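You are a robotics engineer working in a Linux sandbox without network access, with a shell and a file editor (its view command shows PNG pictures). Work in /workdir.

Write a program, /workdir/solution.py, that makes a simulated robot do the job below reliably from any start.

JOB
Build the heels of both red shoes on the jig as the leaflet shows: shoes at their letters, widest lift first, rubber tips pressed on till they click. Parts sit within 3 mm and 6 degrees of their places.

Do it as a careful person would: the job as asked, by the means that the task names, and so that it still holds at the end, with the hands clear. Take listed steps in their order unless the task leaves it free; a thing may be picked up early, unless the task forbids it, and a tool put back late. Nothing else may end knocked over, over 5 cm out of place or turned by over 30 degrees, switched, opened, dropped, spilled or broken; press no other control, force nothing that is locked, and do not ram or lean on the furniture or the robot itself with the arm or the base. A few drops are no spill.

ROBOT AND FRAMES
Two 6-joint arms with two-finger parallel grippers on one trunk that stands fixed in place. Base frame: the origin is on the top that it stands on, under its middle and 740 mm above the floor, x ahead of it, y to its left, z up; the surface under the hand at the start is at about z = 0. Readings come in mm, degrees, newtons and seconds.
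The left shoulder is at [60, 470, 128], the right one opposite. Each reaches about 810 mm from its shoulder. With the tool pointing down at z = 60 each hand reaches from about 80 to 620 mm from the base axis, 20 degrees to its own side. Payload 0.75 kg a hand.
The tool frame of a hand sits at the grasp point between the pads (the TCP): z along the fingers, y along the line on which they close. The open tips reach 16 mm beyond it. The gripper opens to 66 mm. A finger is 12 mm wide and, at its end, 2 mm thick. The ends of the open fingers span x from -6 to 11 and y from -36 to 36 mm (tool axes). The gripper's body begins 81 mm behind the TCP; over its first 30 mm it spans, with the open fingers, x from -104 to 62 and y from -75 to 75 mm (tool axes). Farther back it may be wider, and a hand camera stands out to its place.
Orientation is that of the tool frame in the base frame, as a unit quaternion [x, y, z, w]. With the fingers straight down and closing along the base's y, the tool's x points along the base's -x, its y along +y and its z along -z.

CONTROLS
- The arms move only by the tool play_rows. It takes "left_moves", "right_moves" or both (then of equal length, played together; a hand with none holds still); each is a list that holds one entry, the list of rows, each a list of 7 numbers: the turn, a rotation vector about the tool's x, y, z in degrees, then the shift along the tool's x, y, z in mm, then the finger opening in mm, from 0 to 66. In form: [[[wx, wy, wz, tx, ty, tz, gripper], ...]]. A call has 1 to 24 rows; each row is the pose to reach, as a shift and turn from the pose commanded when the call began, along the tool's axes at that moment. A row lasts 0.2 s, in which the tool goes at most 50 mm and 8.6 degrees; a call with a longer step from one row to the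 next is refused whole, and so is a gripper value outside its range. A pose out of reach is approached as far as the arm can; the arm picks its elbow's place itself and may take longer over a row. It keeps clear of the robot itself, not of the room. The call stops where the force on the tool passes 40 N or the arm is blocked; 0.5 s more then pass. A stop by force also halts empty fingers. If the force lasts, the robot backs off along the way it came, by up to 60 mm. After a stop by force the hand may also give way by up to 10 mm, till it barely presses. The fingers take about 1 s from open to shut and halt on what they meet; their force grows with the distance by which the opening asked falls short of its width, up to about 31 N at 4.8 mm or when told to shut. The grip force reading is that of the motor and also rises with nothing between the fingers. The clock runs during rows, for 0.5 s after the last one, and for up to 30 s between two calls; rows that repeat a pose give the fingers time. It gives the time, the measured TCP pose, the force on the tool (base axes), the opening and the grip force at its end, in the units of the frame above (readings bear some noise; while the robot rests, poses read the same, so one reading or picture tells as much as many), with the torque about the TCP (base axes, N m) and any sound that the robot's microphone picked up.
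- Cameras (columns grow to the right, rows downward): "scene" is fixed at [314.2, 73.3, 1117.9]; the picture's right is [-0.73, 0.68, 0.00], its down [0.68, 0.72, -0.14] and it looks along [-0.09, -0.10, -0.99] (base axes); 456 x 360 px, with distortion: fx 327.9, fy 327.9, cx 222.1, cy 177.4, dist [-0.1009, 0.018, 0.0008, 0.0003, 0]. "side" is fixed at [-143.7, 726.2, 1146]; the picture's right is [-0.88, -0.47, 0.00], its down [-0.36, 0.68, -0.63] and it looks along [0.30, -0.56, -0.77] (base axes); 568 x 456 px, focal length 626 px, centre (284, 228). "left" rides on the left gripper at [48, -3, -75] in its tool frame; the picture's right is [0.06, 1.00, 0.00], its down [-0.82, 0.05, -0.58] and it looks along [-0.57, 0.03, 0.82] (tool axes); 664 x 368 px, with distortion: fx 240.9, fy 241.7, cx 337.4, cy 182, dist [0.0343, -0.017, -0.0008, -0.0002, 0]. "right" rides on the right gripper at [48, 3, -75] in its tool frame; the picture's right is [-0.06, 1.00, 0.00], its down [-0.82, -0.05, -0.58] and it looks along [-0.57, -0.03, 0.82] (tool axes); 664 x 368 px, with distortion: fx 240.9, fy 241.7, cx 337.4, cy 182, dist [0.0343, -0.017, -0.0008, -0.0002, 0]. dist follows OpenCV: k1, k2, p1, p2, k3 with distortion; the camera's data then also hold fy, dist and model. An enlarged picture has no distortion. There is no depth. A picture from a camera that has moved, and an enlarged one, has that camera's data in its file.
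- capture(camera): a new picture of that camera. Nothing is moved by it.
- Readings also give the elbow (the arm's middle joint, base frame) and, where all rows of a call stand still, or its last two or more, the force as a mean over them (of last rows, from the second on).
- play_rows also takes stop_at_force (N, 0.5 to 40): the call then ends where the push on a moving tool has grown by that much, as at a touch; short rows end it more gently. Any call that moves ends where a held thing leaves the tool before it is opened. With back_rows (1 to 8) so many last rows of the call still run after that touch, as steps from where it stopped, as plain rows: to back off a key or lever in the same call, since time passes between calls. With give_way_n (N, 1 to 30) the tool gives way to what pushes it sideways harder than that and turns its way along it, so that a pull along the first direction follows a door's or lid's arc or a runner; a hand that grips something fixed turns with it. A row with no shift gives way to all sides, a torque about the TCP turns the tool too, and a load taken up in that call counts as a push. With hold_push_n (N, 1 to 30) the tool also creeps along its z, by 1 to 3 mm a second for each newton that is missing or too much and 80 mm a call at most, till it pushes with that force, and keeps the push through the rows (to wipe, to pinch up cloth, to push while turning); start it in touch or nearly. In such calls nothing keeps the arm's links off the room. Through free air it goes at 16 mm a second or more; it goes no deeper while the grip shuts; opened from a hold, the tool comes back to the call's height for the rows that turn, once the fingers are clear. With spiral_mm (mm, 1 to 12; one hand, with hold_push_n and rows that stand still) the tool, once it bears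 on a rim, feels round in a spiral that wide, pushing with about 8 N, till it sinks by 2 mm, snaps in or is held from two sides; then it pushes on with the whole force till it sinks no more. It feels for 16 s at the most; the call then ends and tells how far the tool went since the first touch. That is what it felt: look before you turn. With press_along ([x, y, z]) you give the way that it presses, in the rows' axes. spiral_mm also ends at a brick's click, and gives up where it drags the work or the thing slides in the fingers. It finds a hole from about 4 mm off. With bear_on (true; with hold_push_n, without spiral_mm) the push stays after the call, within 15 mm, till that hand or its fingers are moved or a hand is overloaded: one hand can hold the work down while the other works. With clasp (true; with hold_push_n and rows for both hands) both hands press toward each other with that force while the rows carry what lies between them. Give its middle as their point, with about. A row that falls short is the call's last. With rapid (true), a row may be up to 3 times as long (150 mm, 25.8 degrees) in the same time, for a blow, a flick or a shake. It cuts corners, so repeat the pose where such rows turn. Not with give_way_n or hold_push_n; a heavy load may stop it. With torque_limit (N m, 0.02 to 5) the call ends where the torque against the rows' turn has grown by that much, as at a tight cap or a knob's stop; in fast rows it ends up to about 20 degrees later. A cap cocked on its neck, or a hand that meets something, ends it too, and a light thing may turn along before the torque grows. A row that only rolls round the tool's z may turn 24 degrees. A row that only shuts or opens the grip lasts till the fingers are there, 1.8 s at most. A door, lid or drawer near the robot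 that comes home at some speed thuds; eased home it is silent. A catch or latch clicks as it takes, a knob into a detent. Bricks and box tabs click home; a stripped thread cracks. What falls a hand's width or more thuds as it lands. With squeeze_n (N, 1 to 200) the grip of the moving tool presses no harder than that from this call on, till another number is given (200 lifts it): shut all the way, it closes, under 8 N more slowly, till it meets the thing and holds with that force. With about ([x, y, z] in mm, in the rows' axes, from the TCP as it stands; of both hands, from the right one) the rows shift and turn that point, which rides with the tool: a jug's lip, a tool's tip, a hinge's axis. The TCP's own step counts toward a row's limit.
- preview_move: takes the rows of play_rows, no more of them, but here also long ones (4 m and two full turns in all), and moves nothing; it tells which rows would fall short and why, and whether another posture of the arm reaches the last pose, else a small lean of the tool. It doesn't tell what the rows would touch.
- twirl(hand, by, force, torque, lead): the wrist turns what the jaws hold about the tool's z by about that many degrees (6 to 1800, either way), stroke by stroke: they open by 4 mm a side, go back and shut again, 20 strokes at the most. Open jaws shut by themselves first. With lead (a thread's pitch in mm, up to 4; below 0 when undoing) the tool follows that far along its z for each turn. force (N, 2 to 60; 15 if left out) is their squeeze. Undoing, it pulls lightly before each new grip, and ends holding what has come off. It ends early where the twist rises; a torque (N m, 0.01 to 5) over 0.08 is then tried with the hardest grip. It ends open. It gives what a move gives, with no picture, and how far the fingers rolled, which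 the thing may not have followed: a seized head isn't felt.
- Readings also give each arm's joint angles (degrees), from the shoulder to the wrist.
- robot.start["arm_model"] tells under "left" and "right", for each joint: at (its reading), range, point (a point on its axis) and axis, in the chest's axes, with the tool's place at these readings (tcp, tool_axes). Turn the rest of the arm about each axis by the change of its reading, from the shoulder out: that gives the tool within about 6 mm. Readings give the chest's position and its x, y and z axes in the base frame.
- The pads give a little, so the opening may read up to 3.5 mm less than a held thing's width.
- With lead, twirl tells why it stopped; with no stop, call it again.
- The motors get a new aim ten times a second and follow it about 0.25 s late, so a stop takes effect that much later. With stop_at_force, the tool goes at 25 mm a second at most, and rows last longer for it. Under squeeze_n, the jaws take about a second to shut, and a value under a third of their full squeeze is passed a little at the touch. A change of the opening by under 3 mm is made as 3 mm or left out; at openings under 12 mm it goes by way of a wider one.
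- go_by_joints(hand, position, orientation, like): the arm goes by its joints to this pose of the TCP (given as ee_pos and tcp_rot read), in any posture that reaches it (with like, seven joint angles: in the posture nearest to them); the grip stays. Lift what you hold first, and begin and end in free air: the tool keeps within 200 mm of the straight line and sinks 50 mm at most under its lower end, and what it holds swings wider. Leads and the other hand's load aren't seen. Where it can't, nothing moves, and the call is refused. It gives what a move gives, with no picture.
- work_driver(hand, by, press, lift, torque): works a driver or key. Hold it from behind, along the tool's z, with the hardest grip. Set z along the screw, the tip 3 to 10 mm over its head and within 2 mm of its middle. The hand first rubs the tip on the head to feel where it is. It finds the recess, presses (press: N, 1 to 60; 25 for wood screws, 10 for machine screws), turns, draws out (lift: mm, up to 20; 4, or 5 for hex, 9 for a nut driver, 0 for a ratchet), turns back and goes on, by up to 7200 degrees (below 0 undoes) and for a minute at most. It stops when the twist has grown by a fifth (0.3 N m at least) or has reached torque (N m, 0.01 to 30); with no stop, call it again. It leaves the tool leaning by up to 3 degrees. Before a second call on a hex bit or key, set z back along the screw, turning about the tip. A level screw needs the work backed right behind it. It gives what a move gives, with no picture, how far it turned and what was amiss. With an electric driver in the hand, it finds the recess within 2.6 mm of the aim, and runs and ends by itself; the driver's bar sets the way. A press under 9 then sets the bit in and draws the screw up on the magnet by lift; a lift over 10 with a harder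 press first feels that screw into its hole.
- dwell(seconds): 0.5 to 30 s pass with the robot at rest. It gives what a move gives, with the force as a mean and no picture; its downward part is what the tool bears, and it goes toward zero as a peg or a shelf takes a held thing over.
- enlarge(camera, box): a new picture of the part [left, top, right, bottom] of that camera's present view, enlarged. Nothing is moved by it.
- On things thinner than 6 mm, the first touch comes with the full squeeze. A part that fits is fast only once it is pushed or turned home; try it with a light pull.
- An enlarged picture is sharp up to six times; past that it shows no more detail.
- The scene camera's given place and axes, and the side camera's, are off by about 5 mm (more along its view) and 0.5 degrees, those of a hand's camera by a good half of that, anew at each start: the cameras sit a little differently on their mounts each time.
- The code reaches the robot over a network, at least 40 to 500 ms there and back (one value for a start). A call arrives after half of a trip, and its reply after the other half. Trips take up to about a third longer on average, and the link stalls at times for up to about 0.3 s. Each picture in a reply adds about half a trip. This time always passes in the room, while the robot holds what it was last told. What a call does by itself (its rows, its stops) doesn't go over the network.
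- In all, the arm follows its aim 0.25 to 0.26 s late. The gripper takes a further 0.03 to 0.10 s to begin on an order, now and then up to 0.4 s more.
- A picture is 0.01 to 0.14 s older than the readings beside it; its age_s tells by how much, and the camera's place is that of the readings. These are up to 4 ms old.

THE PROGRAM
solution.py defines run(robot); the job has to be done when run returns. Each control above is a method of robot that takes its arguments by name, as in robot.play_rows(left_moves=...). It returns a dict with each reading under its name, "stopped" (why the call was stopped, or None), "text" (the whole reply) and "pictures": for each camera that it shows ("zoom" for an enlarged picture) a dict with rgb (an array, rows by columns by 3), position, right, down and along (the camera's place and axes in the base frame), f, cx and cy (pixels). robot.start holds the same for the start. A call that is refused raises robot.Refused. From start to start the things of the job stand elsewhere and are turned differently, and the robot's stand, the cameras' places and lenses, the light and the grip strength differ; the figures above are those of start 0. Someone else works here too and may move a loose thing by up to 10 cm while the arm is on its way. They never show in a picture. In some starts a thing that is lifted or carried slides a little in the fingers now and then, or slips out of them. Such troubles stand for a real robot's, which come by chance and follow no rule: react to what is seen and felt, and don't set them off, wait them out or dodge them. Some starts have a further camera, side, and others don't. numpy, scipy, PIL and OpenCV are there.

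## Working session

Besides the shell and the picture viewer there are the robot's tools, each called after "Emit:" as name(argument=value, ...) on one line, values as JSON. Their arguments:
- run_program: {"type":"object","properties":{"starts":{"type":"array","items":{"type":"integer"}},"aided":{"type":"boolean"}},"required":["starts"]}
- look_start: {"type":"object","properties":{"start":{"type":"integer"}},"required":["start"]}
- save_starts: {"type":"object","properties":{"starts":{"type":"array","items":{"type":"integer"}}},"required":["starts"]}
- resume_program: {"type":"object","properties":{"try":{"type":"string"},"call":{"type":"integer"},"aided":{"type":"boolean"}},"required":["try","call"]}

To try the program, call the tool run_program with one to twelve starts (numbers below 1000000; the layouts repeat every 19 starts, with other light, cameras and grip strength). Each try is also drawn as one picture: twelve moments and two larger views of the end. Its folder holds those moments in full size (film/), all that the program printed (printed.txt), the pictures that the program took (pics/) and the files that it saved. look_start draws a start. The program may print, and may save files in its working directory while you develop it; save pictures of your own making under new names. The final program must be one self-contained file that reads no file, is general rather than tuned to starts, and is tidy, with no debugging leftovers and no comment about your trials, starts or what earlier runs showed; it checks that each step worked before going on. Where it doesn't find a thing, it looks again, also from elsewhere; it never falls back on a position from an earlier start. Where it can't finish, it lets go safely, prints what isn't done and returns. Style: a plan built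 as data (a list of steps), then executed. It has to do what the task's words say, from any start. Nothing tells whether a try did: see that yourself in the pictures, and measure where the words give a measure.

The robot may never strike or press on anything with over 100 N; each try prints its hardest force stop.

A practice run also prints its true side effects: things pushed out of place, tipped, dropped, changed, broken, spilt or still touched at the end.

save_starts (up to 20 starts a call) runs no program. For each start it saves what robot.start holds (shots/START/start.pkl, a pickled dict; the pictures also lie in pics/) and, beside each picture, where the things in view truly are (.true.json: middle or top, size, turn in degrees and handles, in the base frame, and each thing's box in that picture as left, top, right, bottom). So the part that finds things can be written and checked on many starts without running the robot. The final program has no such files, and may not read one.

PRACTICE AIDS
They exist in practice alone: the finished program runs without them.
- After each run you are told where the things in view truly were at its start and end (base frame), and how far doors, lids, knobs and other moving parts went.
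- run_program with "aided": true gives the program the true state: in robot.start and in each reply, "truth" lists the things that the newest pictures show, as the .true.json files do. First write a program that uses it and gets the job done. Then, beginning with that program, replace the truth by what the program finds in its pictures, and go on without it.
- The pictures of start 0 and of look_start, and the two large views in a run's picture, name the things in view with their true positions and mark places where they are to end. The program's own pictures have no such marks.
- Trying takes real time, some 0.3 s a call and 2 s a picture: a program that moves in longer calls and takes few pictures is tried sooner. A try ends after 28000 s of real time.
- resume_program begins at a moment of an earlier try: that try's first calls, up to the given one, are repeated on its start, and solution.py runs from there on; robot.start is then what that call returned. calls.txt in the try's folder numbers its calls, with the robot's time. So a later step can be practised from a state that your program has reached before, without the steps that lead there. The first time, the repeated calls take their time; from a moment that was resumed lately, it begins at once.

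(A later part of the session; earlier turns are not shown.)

View /workdir/tmp/a.png

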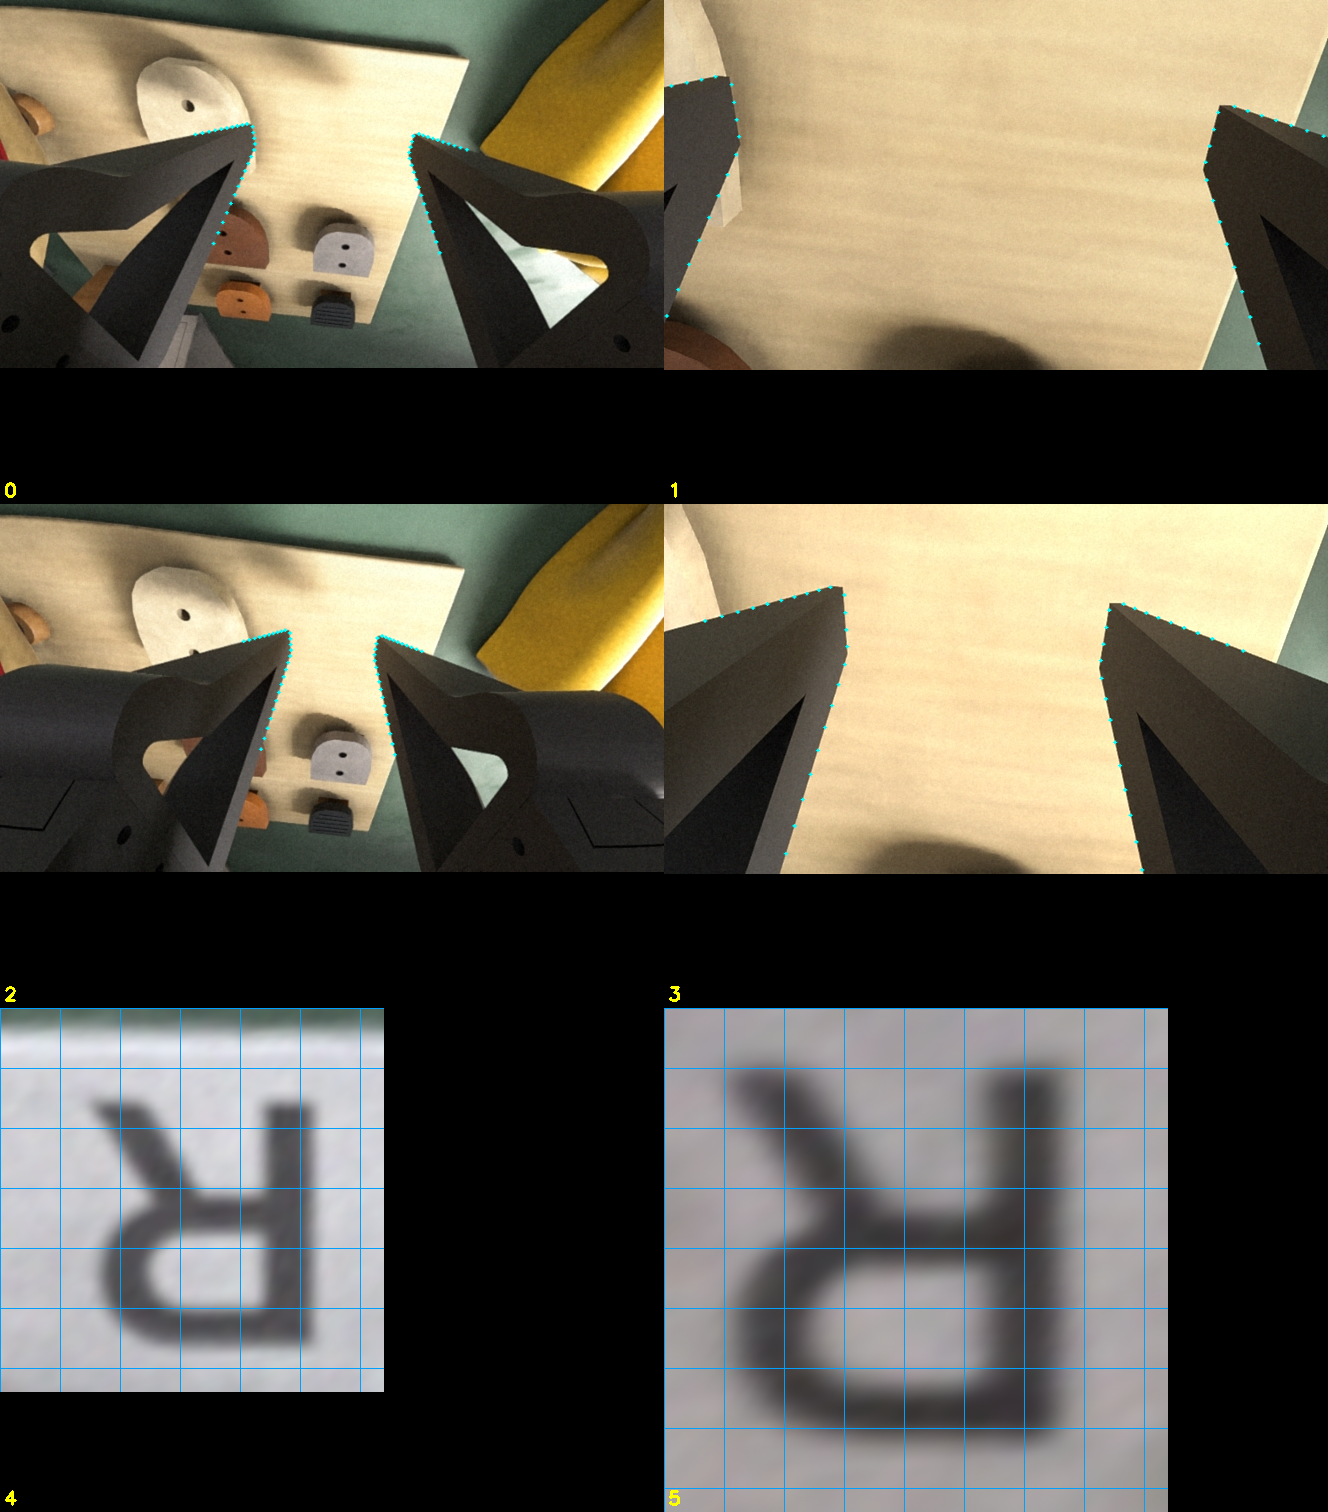

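```bash
cd /workdir; ls -la; cat dev.py; cat geo.py
```

```text
total 112
drwxr-xr-x  8 agent agent 4096 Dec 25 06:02 .
drwxr-xr-x 22 root  root  4096 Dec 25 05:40 ..
drwxr-xr-x  2 agent agent 4096 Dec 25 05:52 __pycache__
-rw-r--r--  1 agent agent 4947 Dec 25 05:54 ba0.py
-rw-r--r--  1 agent agent 2936 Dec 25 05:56 ba1.py
-rw-r--r--  1 agent agent 2756 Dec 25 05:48 dev.py
-rw-r--r--  1 agent agent 1751 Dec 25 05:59 fitfing.py
-rw-r--r--  1 agent agent 5247 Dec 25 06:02 fitrest.py
-rw-r--r--  1 agent agent 3233 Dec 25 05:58 fitsole.py
-rw-r--r--  1 agent agent 3872 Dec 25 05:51 geo.py
-rw-r--r--  1 agent agent  614 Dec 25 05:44 lay.py
-rw-r--r--  1 agent agent  599 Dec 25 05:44 mont.py
drwxr-xr-x  2 agent agent 4096 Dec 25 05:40 pics
drwxr-xr-x  6 agent agent 4096 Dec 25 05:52 runs
drwxr-xr-x 21 agent agent 4096 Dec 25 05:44 shots
-rw-r--r--  1 agent agent 2196 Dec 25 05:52 solution.py
drwxr-xr-x  3 agent agent 4096 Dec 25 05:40 start0
-rw-r--r--  1 agent agent 1717 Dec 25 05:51 t1.py
-rw-r--r--  1 agent agent 1076 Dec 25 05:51 t2.py
-rw-r--r--  1 agent agent  567 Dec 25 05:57 t3.py
-rw-r--r--  1 agent agent  559 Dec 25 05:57 t4.py
-rw-r--r--  1 agent agent  812 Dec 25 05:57 t5.py
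-rw-r--r--  1 agent agent  748 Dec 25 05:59 t6.py
drwxr-xr-x  2 agent agent 4096 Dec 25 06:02 tmp
-rw-r--r--  1 agent agent  725 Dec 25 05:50 view.py
import numpy as np, cv2, pickle, time
from scipy.spatial.transform import Rotation as Rot
DOWN=Rot.from_quat([0,1,0,0])
def ori(yaw=0,pitch=0,roll=0):
    "pitch>0: fingers point ahead"
    return Rot.from_euler('z',yaw,degrees=True)*Rot.from_euler('x',roll,degrees=True)*Rot.from_euler('y',-pitch,degrees=True)*DOWN
class Dev:
    def __init__(s,robot):
        s.r=robot; s.last=robot.start; s.log=[]; s.cmd={}; s.grip={'left':66,'right':66}
        for h in ('left','right'): s.cmd[h]=s.pose(h)
    def pose(s,h): return np.array(s.last[h+'_ee_pos']),Rot.from_quat(s.last[h+'_tcp_rot'])
    def rec(s,kind,r,**kw):
        d={k:v for k,v in r.items() if k not in('pictures','text')}; d.update(kw); d['kind']=kind
        d['cmd']={h:(p.copy(),R.as_quat()) for h,(p,R) in s.cmd.items()}
        s.log.append(d)
    def joints(s,h,p,R,**kw):
        r=s.r.go_by_joints(hand=h,position=list(map(float,p)),orientation=R.as_quat().tolist(),**kw); s.last=r; s.cmd[h]=(np.array(p,float),R); s.rec('joints',r,hand=h); return r
    def path(s,h,poses,grip=None,**kw):
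        if grip is not None: s.grip[h]=grip
        p0,R0=s.cmd[h]
        rows=[[*(R0.inv()*R).as_rotvec(degrees=True),*R0.inv().apply(np.array(p)-p0),s.grip[h]] for p,R in poses]
        r=s.r.play_rows(**{h+'_moves':[np.array(rows,float).tolist()]},**kw); s.last=r
        s.cmd[h]=(np.array(poses[-1][0],float),poses[-1][1]) if not r['stopped'] else s.pose(h)
        s.rec('rows',r,hand=h)
        if r['stopped']: print('stopped',r['stopped'])
        return r
    def go(s,h,p,R=None,step=35,grip=None,hold=0,**kw):
        p0,R0=s.cmd[h]; R=R or R0; p=np.array(p,float)
        w=(R0.inv()*R).as_rotvec(); n=int(max(1,np.ceil(np.linalg.norm(p-p0)/step),np.ceil(np.degrees(np.linalg.norm(w))/8)))
        poses=[(p0+(p-p0)*k/n,R0*Rot.from_rotvec(w*k/n)) for k in range(1,n+1)]+[(p,R)]*hold
        for i in range(0,len(poses),24):
            r=s.path(h,poses[i:i+24],grip,**kw)
            if r['stopped']: break
        return r
    def err(s,h):
        p,R=s.pose(h); return np.round(p-s.cmd[h][0],1),np.round((R*s.cmd[h][1].inv()).as_rotvec(degrees=True),2)
    def dwell(s,t):
        r=s.r.dwell(seconds=t); s.last=r; s.rec('dwell',r); return r
    def pic(s,cam,box=None,tag=''):
        r=s.r.capture(camera=cam) if box is None else s.r.enlarge(camera=cam,box=list(map(int,box)))
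        p=list(r['pictures'].values())[0]
        s.rec('pic',s.last,cam=cam,pic=p,tag=tag,box=box); s.log[-1]['truth']=r.get('truth'); return p
    def save(s): pickle.dump(dict(start=s.r.start,log=s.log),open('log.pkl','wb'))
def proj(c,P):
    d=np.array(P,float)-c['position']; z=d@c['along']
    return np.stack([c['cx']+c['f']*(d@c['right'])/z,c['cy']+c.get('fy',c['f'])*(d@c['down'])/z],-1)
import numpy as np, cv2
from scipy.spatial.transform import Rotation as Rot
def camRT(p): return np.stack([p['right'],p['down'],p['along']],1),np.array(p['position'],float)
def pix(p,X):
    x=X[...,0]/X[...,2]; y=X[...,1]/X[...,2]
    if 'dist' in p:
        k1,k2,p1,p2,k3=p['dist']; r=np.minimum(x*x+y*y,3.2); g=1+r*(k1+r*(k2+r*k3))
        x,y=x*g+2*p1*x*y+p2*(r+2*x*x),y*g+p1*(r+2*y*y)+2*p2*x*y
    return np.stack([p['cx']+p['f']*x,p['cy']+p.get('fy',p['f'])*y],-1)-0.5
def proj(p,P,RT=None):
    R,T=RT or camRT(p); return pix(p,(np.array(P,float)-T)@R)
def rays(p,uv):
    uv=np.array(uv,float).reshape(-1,1,2)+0.5
    K=np.array([[p['f'],0,p['cx']],[0,p.get('fy',p['f']),p['cy']],[0,0,1]])
    n=cv2.undistortPoints(uv,K,np.array(p.get('dist',np.zeros(5)),float)).reshape(-1,2)
    return np.c_[n,np.ones(len(n))]
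def onplane(p,uv,z,RT=None):
    R,T=RT or camRT(p); d=rays(p,uv)@R.T; return T+d*((z-T[2])/d[:,2])[:,None]
def ortho(p,z,x0,x1,y0,y1,s=2,RT=None):
    X,Y=np.meshgrid(np.arange(x0,x1,1/s),np.arange(y0,y1,1/s),indexing='ij')
    uv=proj(p,np.stack([X,Y,X*0+z],-1),RT).astype(np.float32)
    return cv2.remap(p['rgb'],uv[...,0],uv[...,1],cv2.INTER_CUBIC)
from scipy.optimize import least_squares
def blobs(p,sig=(1.2,1.8,2.6,3.6,5)):
    g=np.log(p['rgb'].astype(np.float32).max(2)+12); best=None
    S=[]
    for s in sig:
        b=cv2.GaussianBlur(g,(0,0),s)
        xx=cv2.Sobel(b,-1,2,0,ksize=3)/4; yy=cv2.Sobel(b,-1,0,2,ksize=3)/4; xy=cv2.Sobel(b,-1,1,1,ksize=3)/4
        S.append(s*s*((xx+yy)/2-np.sqrt(((xx-yy)/2)**2+xy**2)))
    S=np.array(S); M=S.max(0); A=S.argmax(0)
    ys,xs=np.nonzero((M==cv2.dilate(M,np.ones((5,5))))&(M>0.09)); out=[]
    for y,x in zip(ys,xs):
        if not(3<x<g.shape[1]-4 and 3<y<g.shape[0]-4): continue
        m=S[A[y,x]]
        dx=(m[y,x-1]-m[y,x+1])/(2*(m[y,x-1]+m[y,x+1]-2*m[y,x])); dy=(m[y-1,x]-m[y+1,x])/(2*(m[y-1,x]+m[y+1,x]-2*m[y,x]))
        out.append([x+dx,y+dy,M[y,x],sig[A[y,x]]])
    return np.array(out)
def edges(img,u,n,L,wid=1,sig=None):
    "offset along the normal of the strongest colour edge"
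    t=np.arange(-L-1,L+1.01,0.5); tg=np.c_[-n[:,1],n[:,0]]; prof=0
    for w in range(-wid,wid+1):
        q=(u[:,None]+w*tg[:,None]+t[None,:,None]*n[:,None]).astype(np.float32)
        prof=prof+cv2.remap(img,q[...,0],q[...,1],cv2.INTER_LINEAR,borderMode=cv2.BORDER_REPLICATE)
    prof/=2*wid+1
    g=np.linalg.norm(prof[:,2:]-prof[:,:-2],axis=2); t=t[1:-1]
    k=np.argmax((g*np.exp(-0.5*(t/(sig or L))**2))[:,1:-1],1)+1; i=np.arange(len(u))
    a,b,c=g[i,k-1],g[i,k],g[i,k+1]; ok=(b>=a)&(b>=c)
    return t[k]+0.5*np.clip((a-c)/(2*(a+c-2*b)-1e-9),-.5,.5),b*ok
def moved(RT,x): return Rot.from_rotvec(x[:3]).as_matrix()@RT[0],RT[1]+x[3:6]
JI=[0,1,3,4,5,6]
def fk(m,q):
    "4x4 tool pose, joint axes, joint points (base frame); q: 6 angles in degrees"
    T=np.eye(4); A=[];P=[]
    for k,j in enumerate(JI):
        a=np.array(m['axis'][j]); a/=np.linalg.norm(a); p=np.array(m['point'][j])+[0,0,128]
        A.append(T[:3,:3]@a); P.append(T[:3,:3]@p+T[:3,3])
        R=cv2.Rodrigues(a*np.radians(q[k]-m['at'][j]))[0]; S=np.eye(4); S[:3,:3]=R; S[:3,3]=p-R@p; T=T@S
    E=np.eye(4); E[:3,:3]=Rot.from_matrix(np.array(m['tool_axes']).T).as_matrix(); E[:3,3]=np.array(m['tcp'])+[0,0,128]
    return T@E,np.array(A),np.array(P)
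def q6(e,h): return np.array(e[h+'_joint angles'])[JI]
def mat(R,T): M=np.eye(4); M[:3,:3]=R; M[:3,3]=T; return M
def xf(x): return mat(cv2.Rodrigues(np.array(x[:3],float))[0],x[3:6])
def rect(cx,cy,a,b,z,n=14):
    t=np.linspace(-.95,.95,n); P=[];Tn=[]
    for s in(-1,1):
        P+=[[cx+s*a,cy+b*v,z] for v in t]+[[cx+a*v,cy+s*b,z] for v in t]; Tn+=[[0,s,0]]*n+[[-s,0,0]]*n
    return np.array(P,float),np.array(Tn,float)
def normals(p,P,Tn,RT):
    u=proj(p,P,RT); d=proj(p,P+0.3*Tn,RT)-u; d/=np.linalg.norm(d,axis=1)[:,None]+1e-9; return u,np.c_[d[:,1],-d[:,0]]
```

```bash
cd /workdir; cat ba0.py; cat ba1.py; cat view.py; cat solution.py; cat lay.py; cat mont.py
```

```text
from view import *; from geo import *
np.set_printoptions(precision=2,suppress=True,linewidth=170)
G=getlog('004'); m=G['start']['arm_model']['left']
A=[e for e in getlog('005')['log'] if e['kind']=='pic']; A4=[e for e in G['log'] if e['kind']=='pic']
ALL=A+A4
def lever(q):
    F,Ax,P=fk(m,q); pts=[(P[1]+P[2])/2,(P[2]+P[4])/2,P[4]+0.5*(F[:3,3]-P[4])]; ms=[.8,.7,.9]
    tau=np.zeros(6)
    for j in range(6):
        for k,(p,w) in enumerate(zip(pts,ms)):
            if j<(2,4,6)[k]: tau[j]+=Ax[j]@np.cross(p-P[j],[0,0,-w*9.81])/1000
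    return tau
for e in ALL:
    e['q']=q6(e,'left'); e['K']=np.linalg.inv(fk(m,e['q'])[0])@mat(*camRT(e['pic'])); e['tau']=lever(e['q']); e['img']=np.log(cv2.GaussianBlur(e['pic']['rgb'].astype(np.float32),(0,0),0.7)+20)
def cam(e,x):
    M=fk(m,e['q']+x[:6]+x[12:18]*e['tau'])[0]@e['K']@xf(np.r_[np.radians(x[6:9]),x[9:12]]); return M[:3,:3],M[:3,3]
FP=[np.array([[0,150],[100,150],[250,118],[260,125],[262,152],[150,368],[0,368]]),np.array([[664,185],[590,185],[415,128],[403,158],[472,368],[664,368]])]
FM=np.zeros((368,664),np.uint8); cv2.fillPoly(FM,FP,1); FM=cv2.dilate(FM,np.ones((7,7)))
BASE=A[0]['pic']
def free(p,P,RT):
    X=(P-RT[1])@RT[0]; u=pix(p,X); v=np.int32(np.clip(pix(BASE,X),0,[663,367])); H,W=p['rgb'].shape[:2]
    return (X[:,2]>20)&(u[:,0]>3)&(u[:,0]<W-4)&(u[:,1]>3)&(u[:,1]<H-4)&(FM[v[:,1],v[:,0]]==0)&((X[:,0]**2+X[:,1]**2)<3*X[:,2]**2)
def hit(T,P,lo,hi):
    d=P-T; a=(np.array(lo)-T)/(d+1e-9); b=(np.array(hi)-T)/(d+1e-9); t0=np.minimum(a,b).max(1); t1=np.maximum(a,b).min(1); return (t0<t1)&(t0<0.99)&(t1>0)
OCC=[([226,145,20],[340,205,132]),([330,132,60],[458,218,132]),([395,150,8],[440,200,100]),([392,-5,9],[440,58,120]),([392,-110,9],[440,-46,120]),([226,-260,20],[460,-175,132])]
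def vis(p,P,RT,occ=OCC):
    ok=free(p,P,RT)
    for lo,hi in occ: ok&=~hit(RT[1],P,lo,hi)
    return ok
def place(P,c,t=True):
    a=np.radians(c[2]); R=np.array([[np.cos(a),-np.sin(a),0],[np.sin(a),np.cos(a),0],[0,0,1]]); return P@R.T+(np.r_[c[:2],0] if t else 0)
C=np.array([[-85,12],[0,12],[85,12],[0,94]])
H0=np.array([[c[0]+s*10,c[1],23] for c in C for s in(-1,1)],float)
def Lshape(x0,y0,h,w,s,z,n=3):
    V=np.array([[x0,y0],[x0+h,y0],[x0+h,y0-s],[x0+s*.85,y0-s],[x0+s*.85,y0-w],[x0,y0-w]]); P=[];T=[]
    for a,b in zip(V,np.roll(V,-1,0)):
        l=np.linalg.norm(b-a)
        for t in (np.linspace(.2,.8,n) if l>8 else [.5]): P.append([*(a+(b-a)*t),z]); T.append([*(b-a)/l,0])
    return np.array(P),np.array(T)
# x: 18 arm, board(3) 18:21, zb 21, jig(3) 22:25, zj 25, bigL 26:31, smallL 31:36
def model(x):
    B,Bt=rect(0,0,125,135,x[21]); J,Jt=rect(0,0,120,100,x[25]); l1,t1=Lshape(*x[26:31],x[25]); l2,t2=Lshape(*x[31:36],x[25])
    J=np.r_[J,l1,l2]; Jt=np.r_[Jt,t1,t2]
    return np.r_[place(B,x[18:21]),place(J,x[22:25])],np.r_[place(Bt,x[18:21],0),place(Jt,x[22:25],0)],place(H0,x[18:21])
if __name__=='__main__':
    x=np.r_[np.load('tmp/x0.npy'),np.zeros(6),341,262.8,.55,8,330,-25,0,8,-14.3,63.8,32,25,6,-114,59.5,20,16,3.8]; x0=x.copy()
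    sg=np.r_[[5]*6,[.3]*3,[3]*3,1e-3,1,1,1,1,1e-3,.3,.3,.3,2,.1,.1,.02,2,[2]*10]; x0[:18]=0
    U=[e for e in ALL if not e['tag']]
    for e in U: e['B']=blobs(e['pic'],sig=[s*e['pic']['f']/241 for s in (1.2,1.8,2.6,3.6)]) if e['box'] is None else np.zeros((0,4)); e['d']=np.zeros(6)
    for it,Lr in enumerate((5,3,2,2)):
        P,Tn,H=model(x)
        for e in U:
            p=e['pic']; RT=moved(cam(e,x),e['d']); z=p['f']/241; ok=np.nonzero(vis(p,P,RT))[0]; e['o']=None
            if len(ok):
                u,n=normals(p,P[ok],Tn[ok],RT); t,g=edges(e['img'],u,n,int(Lr*z+.5)); k=g>0.08; e['o']=(ok[k],(u+n*t[:,None])[k],n[k])
            e['h']=None
            if len(e['B']):
                ok=vis(p,H,RT); D=np.linalg.norm(proj(p,H,RT)[:,None]-e['B'][None,:,:2],axis=2); ok&=D.min(1)<Lr; e['h']=(np.nonzero(ok)[0],e['B'][D.argmin(1)[ok],:2])
        def one(e,RT,P,H):
            r=[np.zeros(0)]; z=max(1,e['pic']['f']/241/1.5)
            if e['o']: i,u,n=e['o']; r.append(((proj(e['pic'],P[i],RT)-u)*n).sum(1)/z)
            if e['h']: r.append((proj(e['pic'],H[e['h'][0]],RT)-e['h'][1]).ravel()*1.5)
            return np.concatenate(r)
        def res(x):
            P,Tn,H=model(x); return np.concatenate([one(e,cam(e,x),P,H) for e in U]+[(x-x0)/sg*.5])
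        s=least_squares(res,x,loss='cauchy',f_scale=0.5,max_nfev=12,x_scale=sg); x=s.x; print(x,np.median(abs(s.fun))*1.48,len(s.fun))
        P,Tn,H=model(x)
        for k,e in enumerate(U):
            RT=cam(e,x); r0=one(e,RT,P,H)
            s=least_squares(lambda d:np.r_[one(e,moved(RT,d),P,H),d[:3]/np.radians(.3)*.3,d[3:]/1*.3],np.zeros(6),loss='cauchy',f_scale=.4,x_scale=[.01]*3+[1]*3); e['d']=s.x
            if it==3 and e['box'] is None and len(r0)>25: print(k,len(r0),'%.2f %.2f'%(np.median(abs(r0))*1.48,np.median(abs(s.fun))*1.48),np.degrees(s.x[:3]),s.x[3:])
    pickle.dump((x,[e.get('d',np.zeros(6)) for e in ALL]),open('tmp/ba0.pkl','wb'))
from ba0 import *
x,ds=pickle.load(open('tmp/ba0.pkl','rb'))
U=[]
for e,d in zip(ALL,ds):
    if e['tag']: continue
    e['RT']=moved(cam(e,x),d); U.append(e)
    e['B']=blobs(e['pic'],sig=(1.2,1.8,2.6,3.6)) if e['box'] is None else np.zeros((0,4))
# per-view free pose with scene parameters; a view = one arm pose (plain + zooms)
views=[]
for e in U:
    if e['box'] is None: views.append([e])
    else: views[-1].append(e)
def one(e,RT,P,H):
    r=[np.zeros(0)]; z=max(1,e['pic']['f']/241/1.5)
    if e['o']: i,u,n=e['o']; r.append(((proj(e['pic'],P[i],RT)-u)*n).sum(1)/z)
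    if e['h']: r.append((proj(e['pic'],H[e['h'][0]],RT)-e['h'][1]).ravel()*1.5)
    return np.concatenate(r)
P,Tn,H=model(x)
for e in U:
    p=e['pic']; RT=e['RT']; z=p['f']/241; ok=np.nonzero(vis(p,P,RT))[0]; e['o']=None; Lr=2
    if len(ok):
        u,n=normals(p,P[ok],Tn[ok],RT); t,g=edges(e['img'],u,n,int(Lr*z+.5)); k=g>0.08; e['o']=(ok[k],(u+n*t[:,None])[k],n[k])
    e['h']=None
    if len(e['B']):
        ok=vis(p,H,RT); D=np.linalg.norm(proj(p,H,RT)[:,None]-e['B'][None,:,:2],axis=2); ok&=D.min(1)<Lr; e['h']=(np.nonzero(ok)[0],e['B'][D.argmin(1)[ok],:2])
def cam2(e,x,d):
    M=fk(m,e['q']+x[:6]+x[12:18]*e['tau']+d)[0]@e['K']@xf(np.r_[np.radians(x[6:9]),x[9:12]]); return M[:3,:3],M[:3,3]+x[36:39]
def solve(sd,sg,x0,its=6):
    global x
    D=np.zeros((len(views),6)); n=len(x)
    for it in range(its):
        N=n+D.size; Hs=np.diag(np.r_[1/sg**2,np.tile(1/sd**2,len(views))]); g=-Hs@np.r_[x-x0,D.ravel()]; cost=0; rs=[]
        M0=model(x); Ms=[model(x+1e-3*np.eye(n)[k]) if 18<=k<36 else M0 for k in range(n)]
        for v,V in enumerate(views):
            def f(x,d,M): RT=cam2(V[0],x,d); return np.concatenate([one(e,RT,M[0],M[2]) for e in V])
            r=f(x,D[v],M0)
            if not len(r): continue
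            J=np.array([(f(x+1e-3*np.eye(n)[k],D[v],Ms[k])-r)/1e-3 for k in range(n)]); J=np.r_[J,J[:6]].T
            w=1/(1+(r/(0.5 if it>1 else 2))**2)/0.3**2; I=np.r_[np.arange(n),n+6*v+np.arange(6)]
            Hs[np.ix_(I,I)]+=J.T@(J*w[:,None]); g[I]-=J.T@(w*r); rs.append(r)
        s=np.linalg.solve(Hs,g); x=x+s[:n]; D+=s[n:].reshape(-1,6)
    Cv=np.sqrt(np.diag(np.linalg.inv(Hs))); print(x,'\n',Cv[:n],np.median(abs(np.concatenate(rs)))*1.48); return D,Cv[n:].reshape(-1,6)
if __name__=='__main__':
    x=np.r_[x,0,0,0]; x0=x.copy(); x0[:18]=0; x0[18:25]=[341,262.8,.55,8,330,-25,0]
    sg=np.r_[[5]*6,[.5]*3,[3]*3,1e-3,1,1,1,1,1e-3,.3,.3,.3,2,.1,.1,.02,2,[2]*10,[5]*3]
    D,S=solve(np.array([.2,.2,.2,.4,.4,.4]),sg,x0)
    for v,V in enumerate(views):
        e=V[0]; F,Ax,Pj=fk(m,e['q']); t=np.array([a@(np.cross(F[:3,3]-p,e['left_contact_force'])/1000+e['left_torque']) for a,p in zip(Ax,Pj)])
        print(v,D[v],S[v].round(1),t,e['tau'][1:5])
    pickle.dump((x,{ALL.index(e) if 0 else [i for i,a in enumerate(ALL) if a is e][0]:cam2(V[0],x,D[v]) for v,V in enumerate(views) for e in V}),open('tmp/ba1.pkl','wb'))
import pickle,cv2,numpy as np,sys,glob
def getlog(run): return pickle.load(open(glob.glob(f'/workdir/runs/{run}*/**/log.pkl',recursive=True)[0],'rb'))
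def sheet(ims,out,cols=3,w=664,labels=None):
    h=max(int(round(i.shape[0]*w/i.shape[1])) for i in ims); T=[]
    for k,i in enumerate(ims):
        t=np.zeros((h,w,3),np.uint8); r=cv2.resize(i,(w,int(round(i.shape[0]*w/i.shape[1]))),interpolation=cv2.INTER_AREA if w<i.shape[1] else cv2.INTER_CUBIC); t[:r.shape[0]]=r
        cv2.putText(t,str(k if labels is None else labels[k]),(4,h-8),0,0.6,(255,255,0),2); T.append(t)
    while len(T)%cols: T.append(np.zeros_like(T[0]))
    cv2.imwrite(out,np.vstack([np.hstack(T[k:k+cols]) for k in range(0,len(T),cols)])[:,:,::-1])
import sys; sys.path.insert(0,'/workdir')
from dev import *
import geo
def run(robot):
    d=Dev(robot); h='left'; m=robot.start['arm_model'][h]; x=np.load('/workdir/tmp/x0.npy')
    def zoom(P,mar=8,tag=''):
        p=d.pic(h); q=geo.q6(d.last,h); M=geo.fk(m,q+x[:6])[0]@np.linalg.inv(geo.fk(m,q)[0])@geo.mat(*geo.camRT(p))@geo.xf(np.r_[np.radians(x[6:9]),x[9:12]])
        for Q in P:
            u=geo.proj(p,Q,(M[:3,:3],M[:3,3])); b=np.r_[np.maximum(u.min(0)-mar,0),np.minimum(u.max(0)+mar,[664,368])]
            if b[2]-b[0]>15 and b[3]-b[1]>15: d.pic(h,b,tag)
    def box(x0,x1,y0,y1,z0,z1): return [[a,b,c] for a in(x0,x1) for b in(y0,y1) for c in(z0,z1)]
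    SH=box(229,455,140,210,20,130); HEEL=box(229,300,148,202,60,130); SP=box(240,272,12,42,8,65); REST=box(395,440,0,55,95,120)
    def lift(a,b): return box(a-30,a+30,b-30,b+30,16,23)
    d.joints(h,[300,300,260],ori())
    for p,o,Z in [((345,175,280),(0,-30),[box(229,455,135,215,100,130)]),((290,175,190),(0,-10),[HEEL]),((300,230,200),(0,-10),[HEEL]),((300,230,260),(0,0),[]),
                  ((260,300,150),(0,0),[lift(254,274)]),((350,290,150),(0,-10),[lift(339,275)]),((355,357,110),(0,-10),[lift(339,357)]),((435,357,110),(0,-10),[lift(424,357)]),((435,300,180),(0,-10),[lift(424,275)]),
                  ((340,430,130),(-90,20),[SH,lift(339,357)]),((340,410,60),(-90,50),[SH,lift(339,357)]),((340,380,140),(-90,0),[SH]),((340,300,260),(-90,-15),[SH]),((260,300,200),(-90,0),[HEEL]),((200,280,130),(-50,30),[HEEL]),
                  ((170,175,130),(0,30),[HEEL]),((170,100,200),(0,0),[]),((200,70,120),(50,30),[HEEL]),((300,50,130),(80,10),[SH]),((330,50,200),(80,-10),[SH]),((260,40,200),(0,0),[SP]),
                  ((200,27,90),(0,35),[SP,REST]),((250,50,100),(0,0),[SP]),((250,27,200),(0,0),[]),((380,50,190),(0,-5),[REST]),((400,90,200),(-90,0),[REST,SP]),((300,300,260),(0,0),[])]:
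        r=d.go(h,p,ori(*o)); print(p,o,*d.err(h)); zoom(Z)
        if r['stopped']: break
    d.go(h,[250,335,60],ori(0,0))
    for g in (66,50,36,20,0):
        d.go(h,d.cmd[h][0],grip=g,hold=4); print(g,d.last['left_width'],d.last['left_grip_force']); d.pic(h,tag=f'f{g}'); d.pic(h,[230,100,450,220],tag=f'fz{g}')
    d.save()
import json,glob
def truth(i):
    d={}
    for f in sorted(glob.glob(f'shots/{i}/pics/*.true.json')):
        for t in json.load(open(f))['things']:
            d[(t['name'],tuple(t['centre']))]=t
    return list(d.values())
if __name__=='__main__':
  for i in range(19):
    print('---',i)
    T=sorted(truth(i),key=lambda t:(t['name'],t['centre'][1]))
    print(' | '.join(f"{t['name'].replace(' heel','').replace(' lift','').replace('red ','')} {int(t['centre'][0])},{int(t['centre'][1])} y{int(t['yaw'])}"+('' if 'lift' in t['name'] and i else f" s{[int(v) for v in t['size']]}" if i==0 else '') for t in T))
import pickle,cv2,numpy as np,sys
def load(i): return pickle.load(open(f'shots/{i}/start.pkl','rb'))
if __name__=='__main__':
    for i in range(19):
        s=load(i); print(i,s['left_ee_pos'],s['right_ee_pos'],[(c,p['rgb'].shape,round(p['f']),np.round(p['position']).tolist()) for c,p in s['pictures'].items() if c in('scene','side')], s['pictures']['left']['rgb'].shape, s['pictures']['left']['f'], s['chest position'])
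    s=load(0)
    for c in s['pictures']:
        cv2.imwrite(f'tmp/s0_{c}.png',cv2.resize(s['pictures'][c]['rgb'][:,:,::-1],None,fx=2.5,fy=2.5,interpolation=cv2.INTER_CUBIC))
```

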